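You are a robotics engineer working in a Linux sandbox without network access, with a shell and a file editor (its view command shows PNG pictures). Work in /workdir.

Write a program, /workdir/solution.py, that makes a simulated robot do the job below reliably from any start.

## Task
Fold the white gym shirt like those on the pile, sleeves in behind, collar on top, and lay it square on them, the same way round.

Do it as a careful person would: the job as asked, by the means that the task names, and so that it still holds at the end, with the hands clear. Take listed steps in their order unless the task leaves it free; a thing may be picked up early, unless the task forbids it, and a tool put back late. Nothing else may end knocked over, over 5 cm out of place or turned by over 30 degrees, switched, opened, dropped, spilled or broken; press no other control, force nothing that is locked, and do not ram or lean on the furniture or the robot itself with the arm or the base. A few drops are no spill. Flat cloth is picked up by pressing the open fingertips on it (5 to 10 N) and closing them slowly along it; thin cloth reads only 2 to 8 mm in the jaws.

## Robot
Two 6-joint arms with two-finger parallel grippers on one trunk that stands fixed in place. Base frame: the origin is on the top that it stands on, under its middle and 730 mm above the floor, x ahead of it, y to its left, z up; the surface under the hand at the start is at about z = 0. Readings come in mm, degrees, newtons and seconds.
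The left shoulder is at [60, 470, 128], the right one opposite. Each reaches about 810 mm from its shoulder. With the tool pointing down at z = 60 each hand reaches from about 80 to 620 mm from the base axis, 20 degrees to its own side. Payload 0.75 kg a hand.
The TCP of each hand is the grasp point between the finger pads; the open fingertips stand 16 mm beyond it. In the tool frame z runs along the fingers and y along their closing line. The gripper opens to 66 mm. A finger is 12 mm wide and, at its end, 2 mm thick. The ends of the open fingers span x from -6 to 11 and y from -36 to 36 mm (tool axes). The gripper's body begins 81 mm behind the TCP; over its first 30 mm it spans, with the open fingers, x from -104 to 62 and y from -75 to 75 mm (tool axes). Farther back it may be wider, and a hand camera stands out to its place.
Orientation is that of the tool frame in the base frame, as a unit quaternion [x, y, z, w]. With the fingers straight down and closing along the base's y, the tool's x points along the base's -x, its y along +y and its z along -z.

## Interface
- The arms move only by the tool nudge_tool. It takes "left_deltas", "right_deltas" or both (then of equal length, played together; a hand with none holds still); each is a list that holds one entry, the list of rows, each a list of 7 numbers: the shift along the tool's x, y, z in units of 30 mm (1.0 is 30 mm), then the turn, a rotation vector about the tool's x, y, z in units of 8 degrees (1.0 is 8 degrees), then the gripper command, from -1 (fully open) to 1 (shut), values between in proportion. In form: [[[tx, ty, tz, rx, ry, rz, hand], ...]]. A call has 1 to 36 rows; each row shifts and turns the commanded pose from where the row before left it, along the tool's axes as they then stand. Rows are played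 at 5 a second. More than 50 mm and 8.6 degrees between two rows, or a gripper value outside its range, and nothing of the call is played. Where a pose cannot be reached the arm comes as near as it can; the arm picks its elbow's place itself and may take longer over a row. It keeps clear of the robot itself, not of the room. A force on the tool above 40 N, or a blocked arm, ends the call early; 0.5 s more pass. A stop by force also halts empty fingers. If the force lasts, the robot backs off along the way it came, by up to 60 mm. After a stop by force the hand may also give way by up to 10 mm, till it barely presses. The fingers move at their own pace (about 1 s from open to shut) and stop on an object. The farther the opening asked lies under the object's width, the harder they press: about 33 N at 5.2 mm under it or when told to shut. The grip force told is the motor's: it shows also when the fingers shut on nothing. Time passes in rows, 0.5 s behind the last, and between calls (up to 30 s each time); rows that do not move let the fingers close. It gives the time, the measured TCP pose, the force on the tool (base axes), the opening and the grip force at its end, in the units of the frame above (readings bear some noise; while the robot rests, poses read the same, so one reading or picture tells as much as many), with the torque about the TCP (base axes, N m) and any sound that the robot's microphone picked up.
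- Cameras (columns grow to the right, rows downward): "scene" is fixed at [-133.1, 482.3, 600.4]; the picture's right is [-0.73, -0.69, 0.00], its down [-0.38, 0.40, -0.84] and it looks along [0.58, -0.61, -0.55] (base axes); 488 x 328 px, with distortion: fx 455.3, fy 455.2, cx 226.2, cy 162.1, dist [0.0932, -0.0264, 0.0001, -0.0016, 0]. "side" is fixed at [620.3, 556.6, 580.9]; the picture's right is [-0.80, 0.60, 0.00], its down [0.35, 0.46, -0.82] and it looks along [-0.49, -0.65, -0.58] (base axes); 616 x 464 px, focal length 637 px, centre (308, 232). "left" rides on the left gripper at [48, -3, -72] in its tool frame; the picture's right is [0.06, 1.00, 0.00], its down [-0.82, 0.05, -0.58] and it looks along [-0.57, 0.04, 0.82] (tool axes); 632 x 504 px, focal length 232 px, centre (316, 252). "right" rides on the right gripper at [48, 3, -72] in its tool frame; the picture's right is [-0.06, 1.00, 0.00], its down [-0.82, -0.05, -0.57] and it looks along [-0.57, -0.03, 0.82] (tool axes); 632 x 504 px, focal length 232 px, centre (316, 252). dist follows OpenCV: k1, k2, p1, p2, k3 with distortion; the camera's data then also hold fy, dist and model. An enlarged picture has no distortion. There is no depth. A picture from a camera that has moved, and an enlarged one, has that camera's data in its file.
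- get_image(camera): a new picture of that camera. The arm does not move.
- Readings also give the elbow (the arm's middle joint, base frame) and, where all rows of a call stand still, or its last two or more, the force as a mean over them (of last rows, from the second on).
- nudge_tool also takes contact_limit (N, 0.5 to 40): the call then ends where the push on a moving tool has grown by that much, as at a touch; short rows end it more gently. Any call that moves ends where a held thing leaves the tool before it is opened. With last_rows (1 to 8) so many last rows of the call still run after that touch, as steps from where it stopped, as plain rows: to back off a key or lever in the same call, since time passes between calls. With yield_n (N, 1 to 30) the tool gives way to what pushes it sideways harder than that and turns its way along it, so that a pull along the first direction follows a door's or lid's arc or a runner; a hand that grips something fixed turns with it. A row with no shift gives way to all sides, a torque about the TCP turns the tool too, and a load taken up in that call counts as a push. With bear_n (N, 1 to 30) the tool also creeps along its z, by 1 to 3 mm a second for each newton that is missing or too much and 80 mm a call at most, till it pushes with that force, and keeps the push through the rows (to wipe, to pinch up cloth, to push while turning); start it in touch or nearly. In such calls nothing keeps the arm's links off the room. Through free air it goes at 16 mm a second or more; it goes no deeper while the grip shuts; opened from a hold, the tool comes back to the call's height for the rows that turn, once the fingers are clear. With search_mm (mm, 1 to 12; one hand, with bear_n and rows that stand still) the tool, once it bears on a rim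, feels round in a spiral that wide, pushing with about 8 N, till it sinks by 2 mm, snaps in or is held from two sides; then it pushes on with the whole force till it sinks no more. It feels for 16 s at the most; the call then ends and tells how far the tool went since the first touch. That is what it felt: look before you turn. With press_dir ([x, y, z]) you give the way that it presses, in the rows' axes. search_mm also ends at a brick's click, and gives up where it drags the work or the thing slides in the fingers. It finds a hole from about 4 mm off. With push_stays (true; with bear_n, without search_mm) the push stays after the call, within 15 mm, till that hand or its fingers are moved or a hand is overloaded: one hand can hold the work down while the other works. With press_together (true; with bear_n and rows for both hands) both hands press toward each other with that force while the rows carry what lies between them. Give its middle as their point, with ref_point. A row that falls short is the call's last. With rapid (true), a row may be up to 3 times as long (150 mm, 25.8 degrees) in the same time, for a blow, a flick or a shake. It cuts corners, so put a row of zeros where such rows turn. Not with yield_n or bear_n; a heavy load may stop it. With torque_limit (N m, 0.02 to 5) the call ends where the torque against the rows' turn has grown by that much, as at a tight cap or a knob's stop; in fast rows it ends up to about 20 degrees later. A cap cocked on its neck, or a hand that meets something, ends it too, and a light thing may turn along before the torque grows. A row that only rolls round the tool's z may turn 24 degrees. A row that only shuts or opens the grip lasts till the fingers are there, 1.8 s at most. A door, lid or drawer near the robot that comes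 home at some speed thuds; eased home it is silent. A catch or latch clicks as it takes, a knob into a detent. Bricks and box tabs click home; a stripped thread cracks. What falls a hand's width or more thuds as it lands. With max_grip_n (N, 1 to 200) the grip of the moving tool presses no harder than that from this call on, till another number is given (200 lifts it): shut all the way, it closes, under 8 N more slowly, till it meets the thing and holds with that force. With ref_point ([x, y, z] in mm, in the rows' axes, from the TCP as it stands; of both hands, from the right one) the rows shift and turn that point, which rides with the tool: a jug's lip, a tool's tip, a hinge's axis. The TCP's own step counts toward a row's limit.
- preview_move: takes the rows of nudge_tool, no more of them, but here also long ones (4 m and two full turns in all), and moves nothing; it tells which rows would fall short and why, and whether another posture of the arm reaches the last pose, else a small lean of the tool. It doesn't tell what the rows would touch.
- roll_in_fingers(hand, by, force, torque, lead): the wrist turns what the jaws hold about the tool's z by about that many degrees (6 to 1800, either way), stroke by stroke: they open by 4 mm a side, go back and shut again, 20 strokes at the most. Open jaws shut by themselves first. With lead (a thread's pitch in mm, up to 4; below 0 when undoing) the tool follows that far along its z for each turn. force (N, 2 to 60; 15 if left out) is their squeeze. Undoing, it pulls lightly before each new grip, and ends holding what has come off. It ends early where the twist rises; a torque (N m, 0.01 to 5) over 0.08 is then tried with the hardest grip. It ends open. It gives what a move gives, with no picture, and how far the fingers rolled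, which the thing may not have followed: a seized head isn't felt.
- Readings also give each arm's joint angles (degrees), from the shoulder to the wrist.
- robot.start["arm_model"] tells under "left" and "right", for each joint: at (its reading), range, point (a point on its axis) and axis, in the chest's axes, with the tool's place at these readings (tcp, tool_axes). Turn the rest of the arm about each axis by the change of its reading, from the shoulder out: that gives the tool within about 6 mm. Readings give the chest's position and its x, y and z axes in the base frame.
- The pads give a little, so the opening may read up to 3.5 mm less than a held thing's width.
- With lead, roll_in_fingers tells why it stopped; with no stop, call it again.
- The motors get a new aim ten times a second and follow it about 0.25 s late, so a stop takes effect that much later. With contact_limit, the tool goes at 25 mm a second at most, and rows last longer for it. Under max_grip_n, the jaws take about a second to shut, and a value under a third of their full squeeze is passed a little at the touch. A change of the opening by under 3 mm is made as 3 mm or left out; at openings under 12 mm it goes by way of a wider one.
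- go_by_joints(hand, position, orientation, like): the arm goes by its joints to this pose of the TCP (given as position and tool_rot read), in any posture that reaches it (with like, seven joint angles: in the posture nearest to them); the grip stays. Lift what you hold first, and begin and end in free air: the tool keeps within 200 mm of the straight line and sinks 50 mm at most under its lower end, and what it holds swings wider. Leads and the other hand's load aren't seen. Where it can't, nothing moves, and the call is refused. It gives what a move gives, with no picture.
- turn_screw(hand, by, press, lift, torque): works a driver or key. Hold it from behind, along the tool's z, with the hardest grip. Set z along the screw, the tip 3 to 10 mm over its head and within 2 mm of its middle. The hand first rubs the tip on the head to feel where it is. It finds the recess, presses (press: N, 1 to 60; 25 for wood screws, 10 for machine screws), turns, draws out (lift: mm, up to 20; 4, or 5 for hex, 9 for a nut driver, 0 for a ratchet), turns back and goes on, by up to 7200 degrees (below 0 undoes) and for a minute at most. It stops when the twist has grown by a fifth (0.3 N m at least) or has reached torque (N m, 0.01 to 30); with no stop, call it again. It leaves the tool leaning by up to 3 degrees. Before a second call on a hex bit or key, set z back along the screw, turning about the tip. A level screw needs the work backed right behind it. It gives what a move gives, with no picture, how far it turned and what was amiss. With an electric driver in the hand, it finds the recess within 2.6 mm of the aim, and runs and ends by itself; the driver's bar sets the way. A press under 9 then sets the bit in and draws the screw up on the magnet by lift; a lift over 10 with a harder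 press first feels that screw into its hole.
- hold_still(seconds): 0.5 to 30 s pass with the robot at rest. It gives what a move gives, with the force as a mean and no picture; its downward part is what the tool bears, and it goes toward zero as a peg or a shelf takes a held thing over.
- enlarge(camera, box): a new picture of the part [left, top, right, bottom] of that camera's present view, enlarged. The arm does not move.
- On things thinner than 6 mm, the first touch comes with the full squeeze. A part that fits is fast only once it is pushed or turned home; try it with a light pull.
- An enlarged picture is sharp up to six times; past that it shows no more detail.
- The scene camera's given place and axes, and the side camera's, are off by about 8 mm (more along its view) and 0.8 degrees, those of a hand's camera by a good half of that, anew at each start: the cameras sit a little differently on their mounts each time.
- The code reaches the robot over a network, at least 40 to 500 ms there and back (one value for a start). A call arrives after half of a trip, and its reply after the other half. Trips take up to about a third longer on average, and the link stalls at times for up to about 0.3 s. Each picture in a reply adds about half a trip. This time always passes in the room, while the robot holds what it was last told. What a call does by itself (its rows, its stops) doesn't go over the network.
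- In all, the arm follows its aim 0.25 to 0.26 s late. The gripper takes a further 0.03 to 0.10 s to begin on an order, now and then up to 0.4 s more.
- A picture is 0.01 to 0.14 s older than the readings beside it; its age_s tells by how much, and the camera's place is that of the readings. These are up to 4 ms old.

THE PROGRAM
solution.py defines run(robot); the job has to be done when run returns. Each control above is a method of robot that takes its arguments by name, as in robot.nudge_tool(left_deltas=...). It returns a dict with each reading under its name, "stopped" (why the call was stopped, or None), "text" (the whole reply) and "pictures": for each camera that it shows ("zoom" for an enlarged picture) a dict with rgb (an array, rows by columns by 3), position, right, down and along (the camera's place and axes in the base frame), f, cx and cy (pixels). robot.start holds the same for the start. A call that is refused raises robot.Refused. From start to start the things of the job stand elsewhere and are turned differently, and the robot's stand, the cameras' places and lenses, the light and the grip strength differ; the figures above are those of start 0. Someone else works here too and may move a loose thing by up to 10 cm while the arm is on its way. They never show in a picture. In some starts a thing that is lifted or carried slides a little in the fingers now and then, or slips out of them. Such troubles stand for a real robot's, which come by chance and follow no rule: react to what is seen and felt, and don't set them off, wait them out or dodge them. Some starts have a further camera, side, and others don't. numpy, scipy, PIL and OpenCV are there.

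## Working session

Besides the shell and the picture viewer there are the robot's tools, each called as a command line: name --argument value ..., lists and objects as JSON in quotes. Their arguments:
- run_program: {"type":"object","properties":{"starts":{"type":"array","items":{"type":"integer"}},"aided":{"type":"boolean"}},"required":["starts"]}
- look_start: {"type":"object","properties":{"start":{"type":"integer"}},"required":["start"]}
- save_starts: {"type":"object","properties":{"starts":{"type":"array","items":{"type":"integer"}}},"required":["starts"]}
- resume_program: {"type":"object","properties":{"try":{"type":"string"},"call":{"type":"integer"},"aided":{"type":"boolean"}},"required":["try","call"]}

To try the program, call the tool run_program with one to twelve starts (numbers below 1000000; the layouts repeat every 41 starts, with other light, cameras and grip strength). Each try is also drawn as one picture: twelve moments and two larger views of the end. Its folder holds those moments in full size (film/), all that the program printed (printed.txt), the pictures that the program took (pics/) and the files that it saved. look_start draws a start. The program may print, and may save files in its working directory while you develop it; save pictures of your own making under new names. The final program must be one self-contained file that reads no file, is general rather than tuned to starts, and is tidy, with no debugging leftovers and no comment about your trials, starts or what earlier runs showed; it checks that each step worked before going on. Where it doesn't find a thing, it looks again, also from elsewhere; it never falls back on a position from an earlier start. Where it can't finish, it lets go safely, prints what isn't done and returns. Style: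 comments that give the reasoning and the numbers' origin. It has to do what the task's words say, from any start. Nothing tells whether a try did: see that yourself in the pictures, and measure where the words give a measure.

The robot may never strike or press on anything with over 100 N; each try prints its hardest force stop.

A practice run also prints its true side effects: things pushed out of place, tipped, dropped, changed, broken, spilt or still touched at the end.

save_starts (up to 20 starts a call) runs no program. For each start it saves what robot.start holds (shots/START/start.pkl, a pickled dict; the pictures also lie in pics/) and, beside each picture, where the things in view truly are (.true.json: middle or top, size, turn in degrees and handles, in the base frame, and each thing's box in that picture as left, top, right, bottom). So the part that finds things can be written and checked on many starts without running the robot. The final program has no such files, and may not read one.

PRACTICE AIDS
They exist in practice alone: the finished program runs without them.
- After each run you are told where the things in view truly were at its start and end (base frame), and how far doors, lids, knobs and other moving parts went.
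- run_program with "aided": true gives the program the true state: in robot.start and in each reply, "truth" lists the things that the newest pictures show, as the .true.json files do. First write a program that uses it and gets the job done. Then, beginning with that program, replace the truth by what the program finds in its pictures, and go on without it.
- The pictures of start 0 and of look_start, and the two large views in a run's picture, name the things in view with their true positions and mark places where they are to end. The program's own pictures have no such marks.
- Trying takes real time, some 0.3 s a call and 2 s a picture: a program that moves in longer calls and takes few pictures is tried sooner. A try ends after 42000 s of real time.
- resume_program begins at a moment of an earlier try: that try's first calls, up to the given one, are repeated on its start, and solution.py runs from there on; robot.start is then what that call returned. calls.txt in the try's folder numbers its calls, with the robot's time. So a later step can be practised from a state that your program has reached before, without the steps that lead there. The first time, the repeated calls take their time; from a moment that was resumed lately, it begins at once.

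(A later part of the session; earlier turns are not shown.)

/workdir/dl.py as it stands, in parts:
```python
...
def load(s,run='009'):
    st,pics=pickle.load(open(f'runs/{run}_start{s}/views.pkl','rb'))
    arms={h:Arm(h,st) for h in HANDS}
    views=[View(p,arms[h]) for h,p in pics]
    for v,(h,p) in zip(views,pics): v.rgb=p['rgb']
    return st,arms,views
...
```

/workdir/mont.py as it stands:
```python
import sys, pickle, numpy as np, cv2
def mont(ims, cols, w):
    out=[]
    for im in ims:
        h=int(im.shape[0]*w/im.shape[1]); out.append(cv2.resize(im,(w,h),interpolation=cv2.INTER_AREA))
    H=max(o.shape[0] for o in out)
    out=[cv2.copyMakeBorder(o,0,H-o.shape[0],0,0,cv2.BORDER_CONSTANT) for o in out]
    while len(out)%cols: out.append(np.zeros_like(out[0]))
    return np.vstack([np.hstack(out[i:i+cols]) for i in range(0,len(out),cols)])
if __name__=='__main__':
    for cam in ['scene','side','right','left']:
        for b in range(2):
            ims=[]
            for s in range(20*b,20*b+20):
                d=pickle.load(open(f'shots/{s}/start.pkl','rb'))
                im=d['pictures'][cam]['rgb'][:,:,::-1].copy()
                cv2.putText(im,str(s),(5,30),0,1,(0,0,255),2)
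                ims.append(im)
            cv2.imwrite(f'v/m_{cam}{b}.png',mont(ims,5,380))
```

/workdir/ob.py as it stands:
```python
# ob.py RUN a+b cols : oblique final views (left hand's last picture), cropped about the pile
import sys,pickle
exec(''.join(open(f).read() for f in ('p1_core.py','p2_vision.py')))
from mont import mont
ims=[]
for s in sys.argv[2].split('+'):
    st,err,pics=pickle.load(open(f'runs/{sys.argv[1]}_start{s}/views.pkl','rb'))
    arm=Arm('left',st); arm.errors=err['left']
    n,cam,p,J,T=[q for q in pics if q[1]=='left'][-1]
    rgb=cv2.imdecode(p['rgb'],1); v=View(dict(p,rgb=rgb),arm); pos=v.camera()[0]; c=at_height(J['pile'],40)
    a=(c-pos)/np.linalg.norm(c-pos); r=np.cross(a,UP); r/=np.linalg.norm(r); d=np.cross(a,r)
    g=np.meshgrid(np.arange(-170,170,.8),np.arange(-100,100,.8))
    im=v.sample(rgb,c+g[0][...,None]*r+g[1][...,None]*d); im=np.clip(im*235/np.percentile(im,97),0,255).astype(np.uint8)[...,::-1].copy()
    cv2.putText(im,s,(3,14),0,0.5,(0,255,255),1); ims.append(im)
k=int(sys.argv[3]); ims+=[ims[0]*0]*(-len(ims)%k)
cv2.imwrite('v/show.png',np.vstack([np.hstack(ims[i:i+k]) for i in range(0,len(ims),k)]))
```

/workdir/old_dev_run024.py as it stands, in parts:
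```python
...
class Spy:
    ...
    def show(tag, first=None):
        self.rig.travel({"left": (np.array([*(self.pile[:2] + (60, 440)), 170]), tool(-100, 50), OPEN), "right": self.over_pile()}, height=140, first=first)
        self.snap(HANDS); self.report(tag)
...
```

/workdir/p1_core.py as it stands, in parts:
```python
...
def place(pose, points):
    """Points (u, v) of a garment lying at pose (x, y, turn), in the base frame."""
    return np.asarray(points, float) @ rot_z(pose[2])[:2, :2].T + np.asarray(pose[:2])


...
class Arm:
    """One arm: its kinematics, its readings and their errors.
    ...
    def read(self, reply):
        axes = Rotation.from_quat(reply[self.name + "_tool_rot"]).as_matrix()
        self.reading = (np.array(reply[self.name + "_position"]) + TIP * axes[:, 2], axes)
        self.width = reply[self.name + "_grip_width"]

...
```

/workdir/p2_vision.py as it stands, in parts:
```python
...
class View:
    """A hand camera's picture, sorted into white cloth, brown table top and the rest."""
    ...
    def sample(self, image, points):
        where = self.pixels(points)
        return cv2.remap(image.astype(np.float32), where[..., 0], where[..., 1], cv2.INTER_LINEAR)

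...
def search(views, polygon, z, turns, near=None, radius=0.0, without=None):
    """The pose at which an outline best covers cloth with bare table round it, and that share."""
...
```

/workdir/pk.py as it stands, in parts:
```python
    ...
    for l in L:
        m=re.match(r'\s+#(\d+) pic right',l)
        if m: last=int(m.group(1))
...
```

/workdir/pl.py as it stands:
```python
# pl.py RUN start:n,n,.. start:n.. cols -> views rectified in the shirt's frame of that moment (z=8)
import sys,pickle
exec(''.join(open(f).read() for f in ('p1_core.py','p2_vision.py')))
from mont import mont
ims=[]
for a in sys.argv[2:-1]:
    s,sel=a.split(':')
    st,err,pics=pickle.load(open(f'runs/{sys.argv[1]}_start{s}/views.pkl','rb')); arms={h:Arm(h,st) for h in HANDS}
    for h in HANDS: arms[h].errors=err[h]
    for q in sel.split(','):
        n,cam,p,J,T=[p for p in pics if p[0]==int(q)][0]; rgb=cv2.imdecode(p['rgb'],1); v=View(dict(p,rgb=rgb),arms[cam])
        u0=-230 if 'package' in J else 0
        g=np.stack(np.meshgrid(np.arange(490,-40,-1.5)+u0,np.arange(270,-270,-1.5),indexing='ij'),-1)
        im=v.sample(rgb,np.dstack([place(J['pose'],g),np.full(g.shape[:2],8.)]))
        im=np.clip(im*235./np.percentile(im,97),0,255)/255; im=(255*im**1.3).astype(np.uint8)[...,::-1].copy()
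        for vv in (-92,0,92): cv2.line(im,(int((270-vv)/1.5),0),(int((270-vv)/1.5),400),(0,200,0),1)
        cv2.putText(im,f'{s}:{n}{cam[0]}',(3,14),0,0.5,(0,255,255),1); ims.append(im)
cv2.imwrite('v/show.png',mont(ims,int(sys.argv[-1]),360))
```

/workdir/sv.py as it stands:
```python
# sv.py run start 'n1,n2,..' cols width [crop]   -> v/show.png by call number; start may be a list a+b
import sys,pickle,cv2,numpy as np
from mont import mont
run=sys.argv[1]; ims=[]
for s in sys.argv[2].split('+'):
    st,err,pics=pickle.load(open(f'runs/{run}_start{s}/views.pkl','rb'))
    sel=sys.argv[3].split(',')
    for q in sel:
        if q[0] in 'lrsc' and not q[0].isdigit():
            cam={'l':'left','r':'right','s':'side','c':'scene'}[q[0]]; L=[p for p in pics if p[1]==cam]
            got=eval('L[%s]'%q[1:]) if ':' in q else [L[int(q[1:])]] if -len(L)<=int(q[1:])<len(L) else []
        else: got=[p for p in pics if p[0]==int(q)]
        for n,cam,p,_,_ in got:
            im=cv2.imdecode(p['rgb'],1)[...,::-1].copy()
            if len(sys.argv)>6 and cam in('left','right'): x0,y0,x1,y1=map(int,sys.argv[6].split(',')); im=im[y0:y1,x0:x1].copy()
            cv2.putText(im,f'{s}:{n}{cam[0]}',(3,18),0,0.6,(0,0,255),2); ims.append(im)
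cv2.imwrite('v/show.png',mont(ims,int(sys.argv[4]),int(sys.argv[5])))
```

View /workdir/v/show.png

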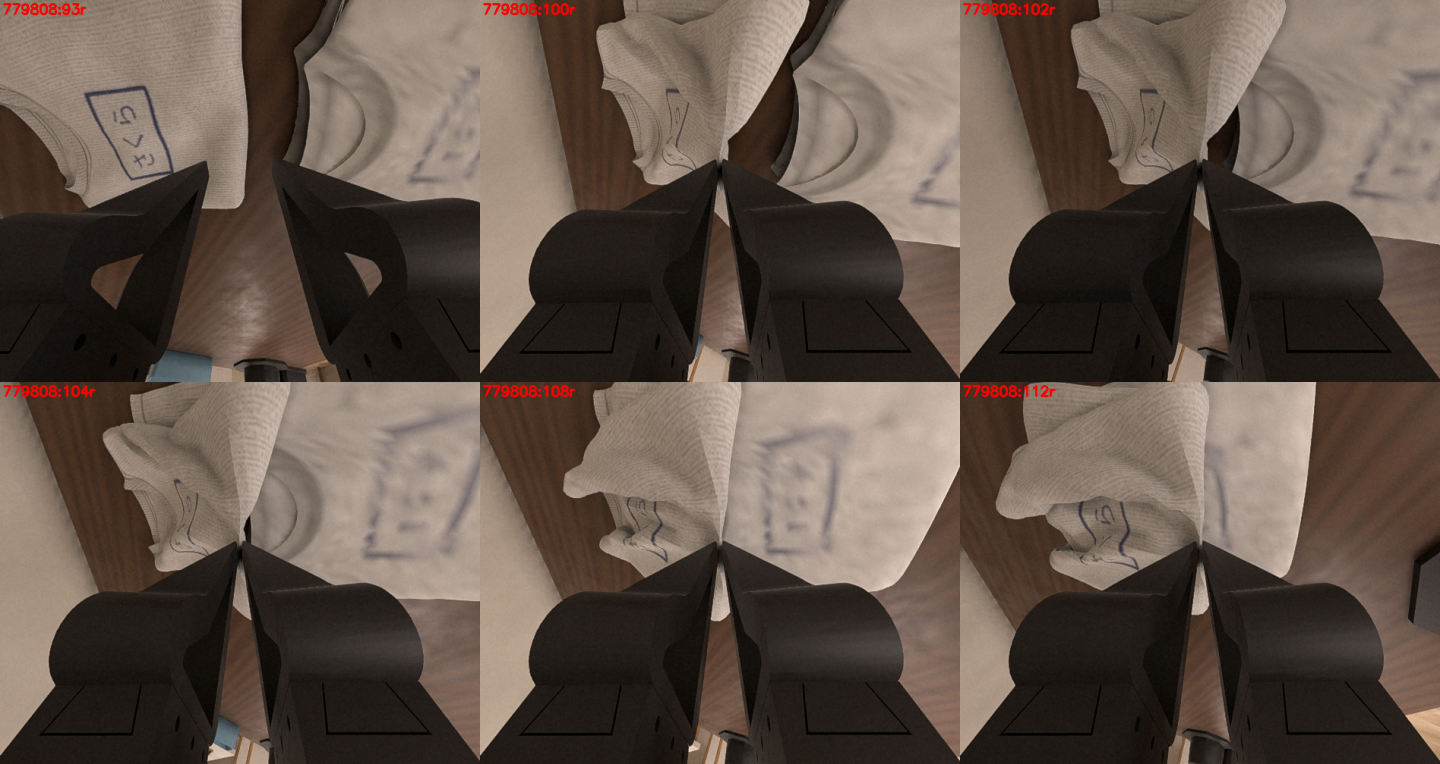

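```bash
cd /workdir; python3 sv.py 054 603935+515160+298336 'r-11,r-9,r-7,r-4' 4 400; cat p1_core.py | sed -n '/^class Rig/,$p'
```

```text
class Rig:
    """Moves the two arms along tracks of steps (fingertips, axes, opening), in true coordinates.

    Friction stops a hand several mm short of its command. Each call counts its rows from where the
    hand is read to be, so that lag cancels in a call that goes on the way the last one ended."""

    def __init__(self, robot):
        self.robot = robot
        self.arms = {name: Arm(name, robot.start) for name in HANDS}

    def step(self, hand):
        """The step at which a hand stands."""
        return (*self.arms[hand].pose, self.arms[hand].opening)

    def play(self, tracks, **options):
        """Plays the tracks together; returns whether they ran to their end."""
        count = max(map(len, tracks.values()))
        told = {h: [(*self.arms[h].reading, self.arms[h].opening)] for h in tracks}
        for k in range(count):
            goals = {h: self.arms[h].as_read(track[min(k, len(track) - 1)]) for h, track in tracks.items()}
            rows = int(np.ceil(max(effort(told[h][-1], goals[h]) for h in tracks)))
            for h in tracks:
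                told[h] += line(told[h][-1], goals[h], rows)
        count = max(map(len, told.values())) - 1
        return all(self._call({h: steps[k:k + MAX_ROWS + 1] for h, steps in told.items()}, options)
                   for k in range(0, count, MAX_ROWS))

    def _call(self, told, options):
        reply = self.robot.nudge_tool(**{h + "_deltas": rows_of(steps) for h, steps in told.items()}, **options)
        for h, arm in self.arms.items():
            arm.read(reply)
            if h in told:
                arm.opening = told[h][-1][2]
        return not reply["stopped"] and "out of reach" not in reply["text"]

    def allows(self, hand, steps):
        """Whether a hand can go through these steps without meeting the robot's own body."""
        arm = self.arms[hand]
        rows = rows_of([(*arm.reading, arm.opening)] + [arm.as_read(step) for step in steps])
        return "fall short" not in self.robot.preview_move(**{hand + "_deltas": rows})["text"]

    def route(self, hand, start, goal, height):
        """Corners of a way to goal: up, across by the joints (which is always in reach), down."""
        arm = self.arms[hand]

        def raised(step):
            tip = at_height(step[0], max(step[0][2], height))
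            while tip[2] > step[0][2] + 5 and arm.slack(tip, step[1]) < 0:
                tip[2] -= 5
            return tip, step[1], step[2]

        a, b = raised(start), raised(goal)
        qa, qb = arm.angles(*a[:2]), arm.angles(*b[:2])
        corners = [start, a]
        for share in np.linspace(0, 1, 13)[1:]:
            tip, axes = arm.links(qa + (qb - qa) * share)[2]
            floor = a[0][2] + (b[0][2] - a[0][2]) * share
            corners.append((at_height(tip, max(tip[2], min(floor, height))), axes, goal[2]))
        return corners + [goal]

    def travel(self, goals, height=TRAVEL_Z, first=None):
        """Takes the hands to their goals through free air, after the tracks in first.

        A move that is stopped is tried again from where it ended, higher up."""
        for raised in (0, 40, 80):
            if self.play(self._travel_tracks(goals, height + raised, None if raised else first)):
                return
        if any(np.linalg.norm(self.arms[h].pose[0] - goal[0]) > 40 for h, goal in goals.items()):
            raise Trouble("an arm does not get to where it is sent")

    def _travel_tracks(self, goals, height, first):
        first = {h: (first or {}).get(h, [self.step(h)]) for h in goals}
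        lead = max(map(len, first.values()))
        routes = {h: self.route(h, first[h][-1], goal, height) for h, goal in goals.items()}
        cost = {h: np.cumsum([0, *map(effort, r, r[1:])]) for h, r in routes.items()}
        rows = int(np.ceil(1.08 * max(c[-1] for c in cost.values()))) + 1
        tracks = {}
        for h, corners in routes.items():
            marks = np.interp(np.linspace(0, cost[h][-1], rows + 1)[1:], cost[h], np.arange(len(corners)))
            index = np.minimum(marks.astype(int), len(corners) - 2)
            tracks[h] = (first[h] + first[h][-1:] * (lead - len(first[h]))
                         + [between(corners[i], corners[i + 1], m - i) for i, m in zip(index, marks)])[lead == 1:]
        return tracks
```

View /workdir/v/show.png

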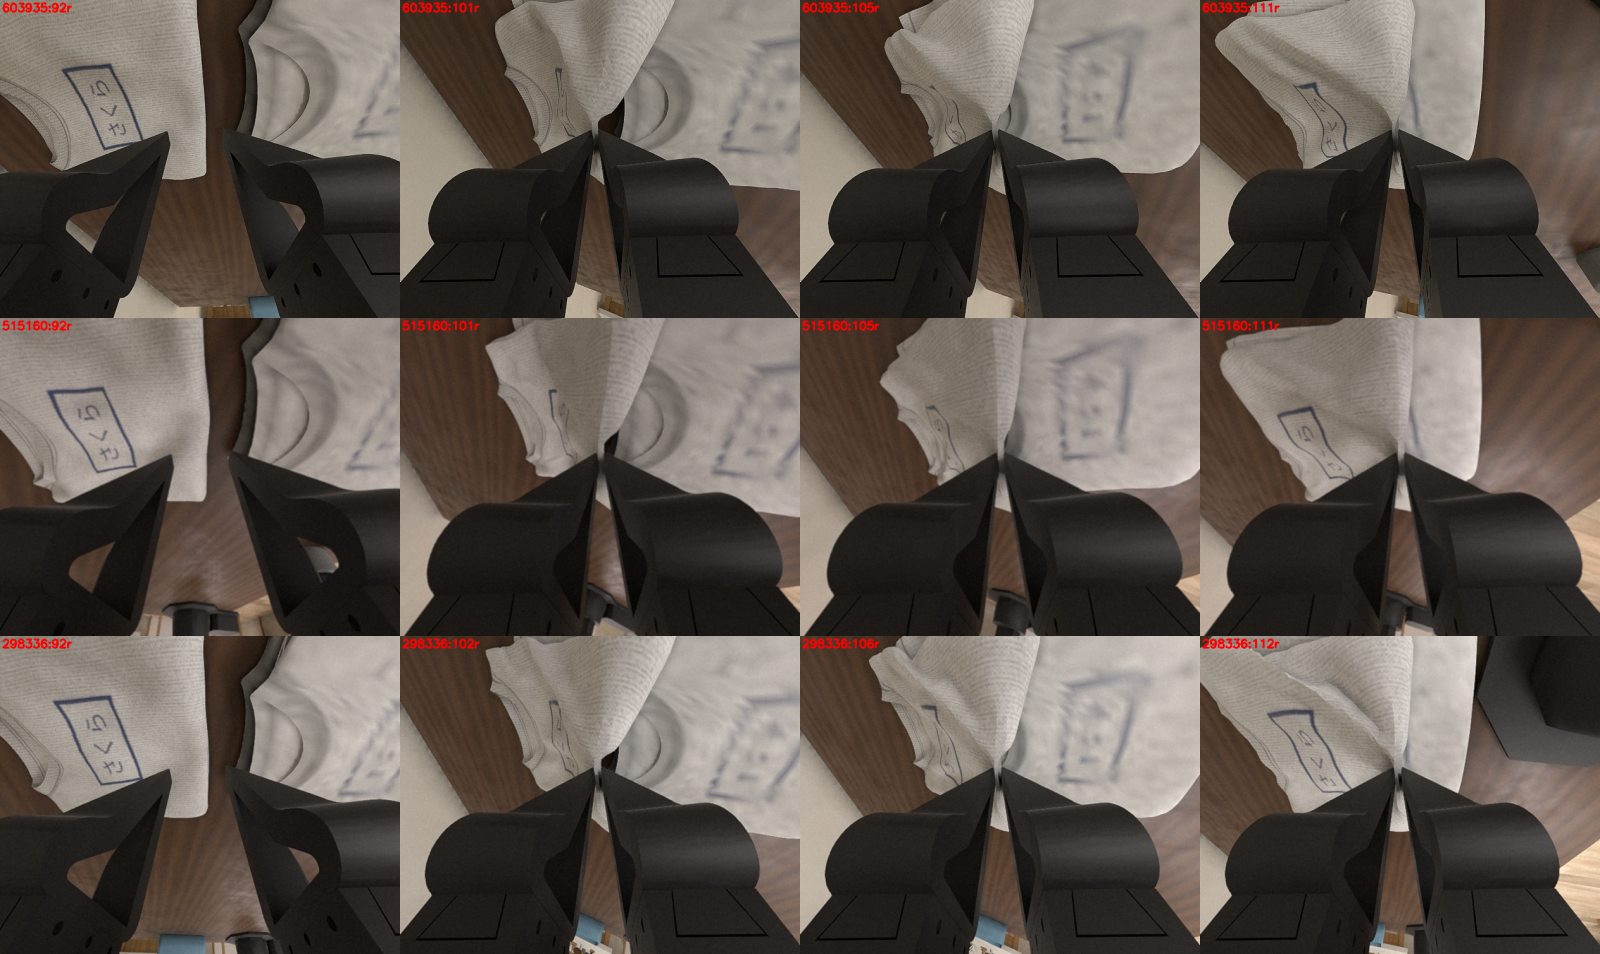

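```bash
cd /workdir; ls runs/054_start404376 runs/054_start404376/film | head -40; cat t14.py; cat fv.py; python3 fv.py 047 4
```

```text
runs/054_start404376:
calls.txt
film
film.png
log.txt
pics
printed.txt
solution.py
views.pkl

runs/054_start404376/film:
00_0s.png
01_11s.png
02_31s.png
03_46s.png
04_56s.png
05_71s.png
06_92s.png
07_105s.png
08_118s.png
09_132s.png
10_158s.png
11_171s.png
import glob,re,numpy as np,sys
np.set_printoptions(precision=1,suppress=True,linewidth=200)
rows=[]
for d in sorted(sum((glob.glob(f'runs/{r}_*') for r in sys.argv[1:]),[])):
    if 'TEST' in open(d+'/printed.txt').read()[:80] and 'drop' not in open(d+'/printed.txt').read()[:80]: continue
    L=open(d+'/log.txt').read().split('\n'); ms=[[np.array(x.split(),float) for x in re.findall(r'\[([^\]]*)\]',l)] for l in L if l.startswith('measure')]
    a=[m for m in ms if len(m)==2 and m[1][7]>0]; b=[m for m in ms if len(m)==3]
    if len(a)<3 or len(b)<2: continue
    nb=[l for l in L if l.startswith('R beside shirt')]; off=np.nan
    if nb:
        t=[np.array(x.replace(',',' ').split(),float) for x in re.findall(r'\[([^\[\]]*)\]',nb[0])]
        cs=np.array(t[1:5])[:,:2]; cs=cs[np.argsort(cs[:,0])]; near,far=cs[:2].mean(0),cs[2:].mean(0); ax=(far-near)/np.linalg.norm(far-near); n=t[5]-t[0]; off=ax[0]*n[1]-ax[1]*n[0]
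    rows.append(np.r_[a[0][0][7],a[0][1][7:9],a[1][1][5:9],a[2][1][5:9],b[1][2][3:5],off]); print(d[5:].ljust(18),rows[-1])
print(' '*18,np.nanmean(rows,0)); print(' '*18,np.nanstd(rows,0))
# fv.py RUN [cols] : final top views (last right picture) of all starts of a run, about the pile as last known
import sys,pickle,glob
exec(''.join(open(f).read() for f in ('p1_core.py','p2_vision.py')))
from mont import mont
ims=[]
for d in sorted(sum((glob.glob(f'runs/{r}*') for r in sys.argv[1].split('+')),[])):
    try: st,err,pics=pickle.load(open(f'{d}/views.pkl','rb'))
    except Exception: continue
    arm=Arm('right',st if 'arm_model' in st and 'right' in st['pictures'] else pickle.load(open(f"shots/{d.split('start')[1]}/start.pkl",'rb'))); arm.errors=err['right']
    n,cam,p,J,T=[p for p in pics if p[1]=='right'][-1]
    rgb=cv2.imdecode(p['rgb'],1); v=View(dict(p,rgb=rgb),arm)
    g=np.stack(np.meshgrid(np.arange(155,-155,-1.),np.arange(135,-135,-1.),indexing='ij'),-1)
    im=v.sample(rgb,np.dstack([place(J['pile'],g),np.full(g.shape[:2],56)]))
    im=np.clip(im*235./np.percentile(im,97),0,255)/255; im=(255*im**1.4).astype(np.uint8)[...,::-1].copy()
    cv2.rectangle(im,(135-94,155-114),(135+94,155+114),(0,200,0),1); cv2.putText(im,d[5:].replace('start',''),(3,14),0,0.5,(0,255,255),1); ims.append(im)
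cv2.imwrite('v/show.png',mont(ims,int(sys.argv[2]) if len(sys.argv)>2 else 6,270))
```

View /workdir/v/show.png

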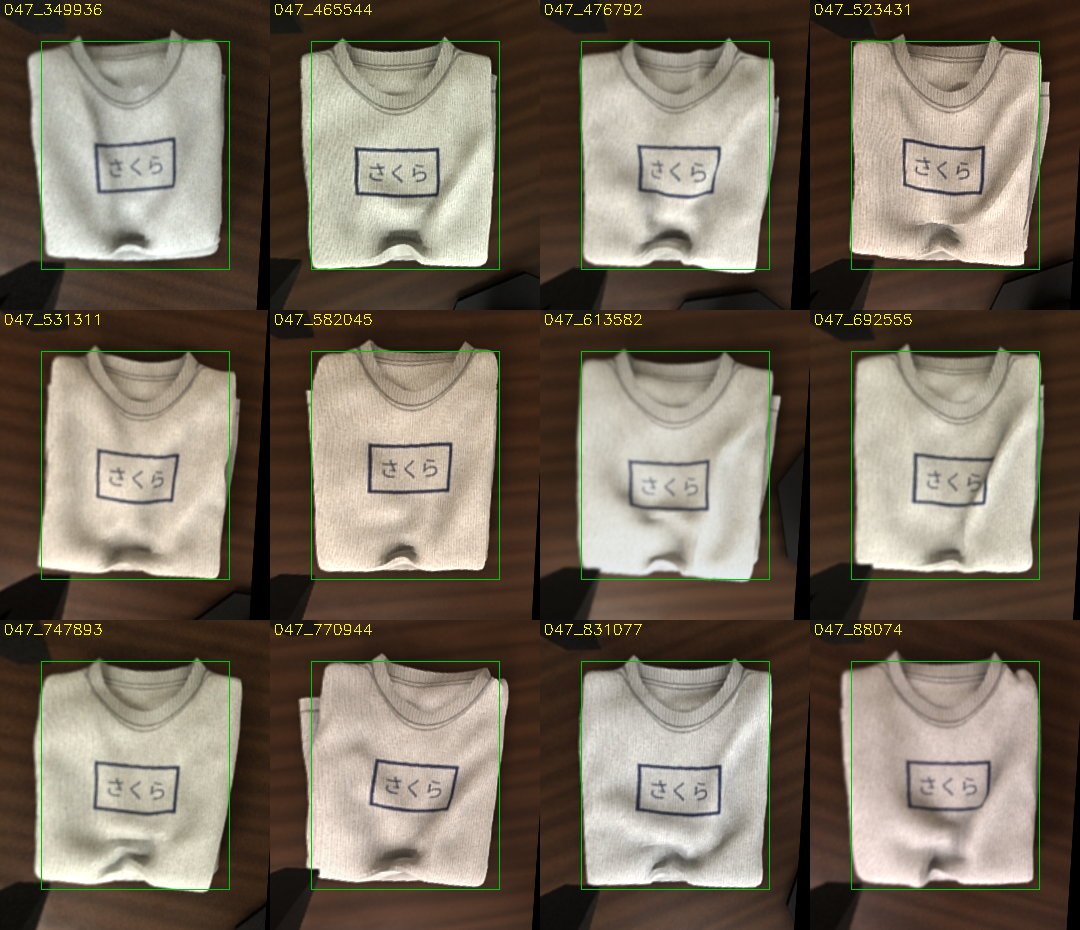

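```bash
cd /workdir; python3 ob.py 054 188796+751172+404376+603935+515160+298336 3; cp v/show.png v/a.png; grep "pic" runs/054_start751172/log.txt | awk '{print $1,$3}' | tr '\n' ' '; echo; grep "pic" runs/054_start188796/log.txt | awk '{print $1,$3}' | tr '\n' ' '; python3 pl.py 054 751172:37,38,49,60 188796:37,38,49,60 404376:37,38,49,60 4
```

```text
#2 left #3 right #5 left #6 right #8 left #9 right #11 left #12 right #14 left #15 right #17 left #18 right #20 left #21 right #26 left #27 right #29 left #30 right #37 left #38 right #40 left #41 right #48 left #49 right #51 right #53 left #54 right #59 left #60 right #62 right #63 left #76 left #77 right #83 left #84 right #87 right #89 right #94 right #96 right #98 right #105 right #107 right #109 right #111 right #113 right #115 right #117 right #119 right #124 right #126 left #127 right 
#2 left #3 right #5 left #6 right #8 left #9 right #11 left #12 right #14 left #15 right #17 left #18 right #20 left #21 right #26 left #27 right #29 left #30 right #37 left #38 right #40 left #41 right #48 left #49 right #51 right #53 left #54 right #59 left #60 right #62 right #63 left #80 right #81 left #83 right #84 left #97 left #98 right #104 left #105 right #108 right #110 right #115 right #117 right #119 right #126 right #128 right #130 right #132 right #134 right #136 right #138 right #140 right #145 right #147 left #148 right 
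```

View /workdir/v/a.png

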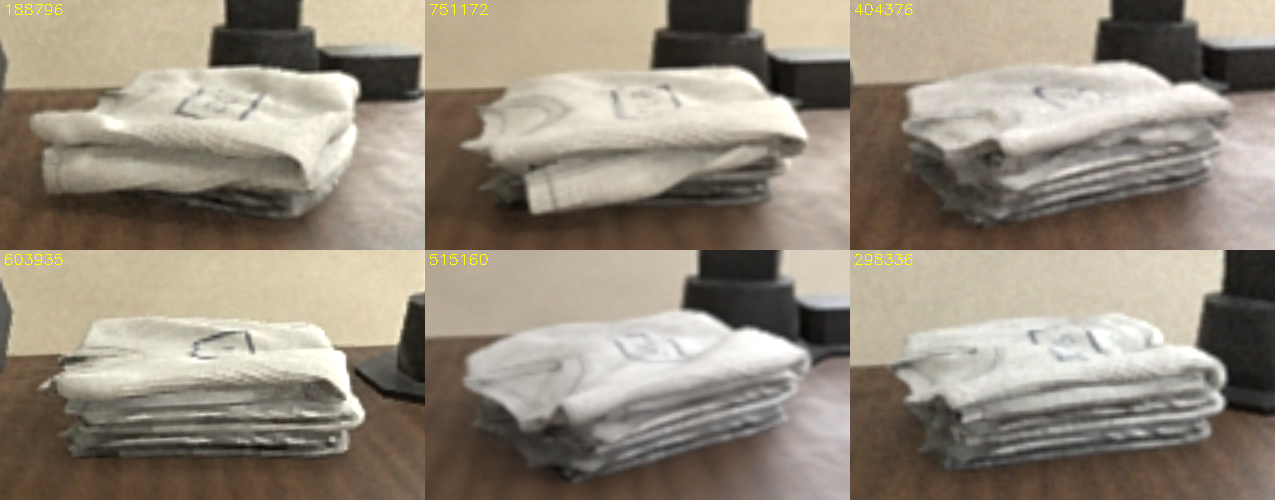

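View /workdir/v/show.png

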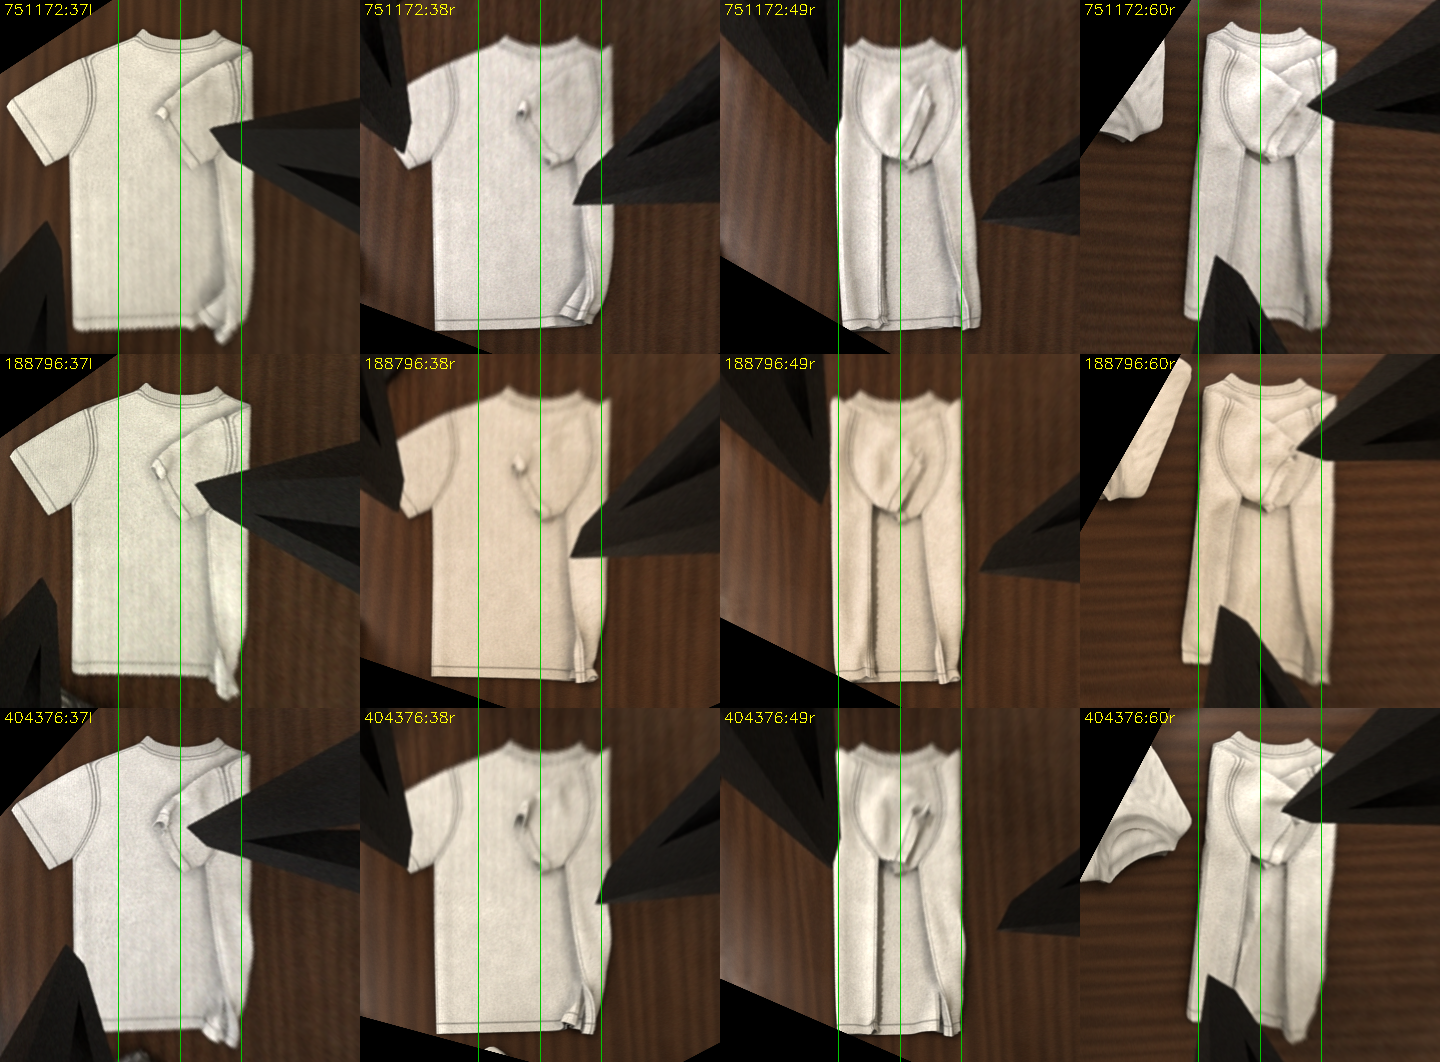

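```bash
cd /workdir; cat > hv.py <<'E'
# hv.py RUN+RUN cols which : hem end after both side folds (right camera), rectified; which = index of measure with both sides
import sys,pickle,glob,re
exec(''.join(open(f).read() for f in ('p1_core.py','p2_vision.py')))
from mont import mont
ims=[]
for d in sorted(sum((glob.glob(f'runs/{r}*') for r in sys.argv[1].split('+')),[])):
    st,err,pics=pickle.load(open(f'{d}/views.pkl','rb')); arm=Arm('right',st); arm.errors=err['right']
    ms=[];last=None; errs=[]; L=open(d+'/log.txt').read().split('\n')
    for i,l in enumerate(L):
        m=re.match(r'\s+#(\d+) pic right',l)
        if m: last=int(m.group(1))
        if l.startswith('measure') and l.count('[')==2:
            x=np.array(re.findall(r'\[([^\]]*)\]',l)[1].split(),float)
            if x[7]>0: ms.append((last,x))
        if 'rows=10 {}' in l and L[i-1].startswith('PINCH'): errs.append(re.search(r'err \[([^\]]*)\]',L[i+2]).group(1).split()[2])
    if len(ms)<=int(sys.argv[3]): continue
    n,x=ms[int(sys.argv[3])]
    n,cam,p,J,T=[p for p in pics if p[0]==n][0]
    rgb=cv2.imdecode(p['rgb'],1); v=View(dict(p,rgb=rgb),arm)
    g=np.stack(np.meshgrid(np.arange(170,-30,-1.),np.arange(135,-135,-1.),indexing='ij'),-1)
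    im=v.sample(rgb,np.dstack([place(x[:3],g),np.full(g.shape[:2],6)]))
    im=np.clip(im*235./np.percentile(im,97),0,255)/255; im=(255*im**2).astype(np.uint8)[...,::-1].copy()
    cv2.putText(im,d[5:].replace('start','')+' '+' '.join(errs[:2]),(3,14),0,0.5,(0,0,255),1); ims.append(im)
cv2.imwrite('v/show.png',mont(ims,int(sys.argv[2]),270))
E
python3 hv.py 047+054 6 1
```

```text
(no output)
```

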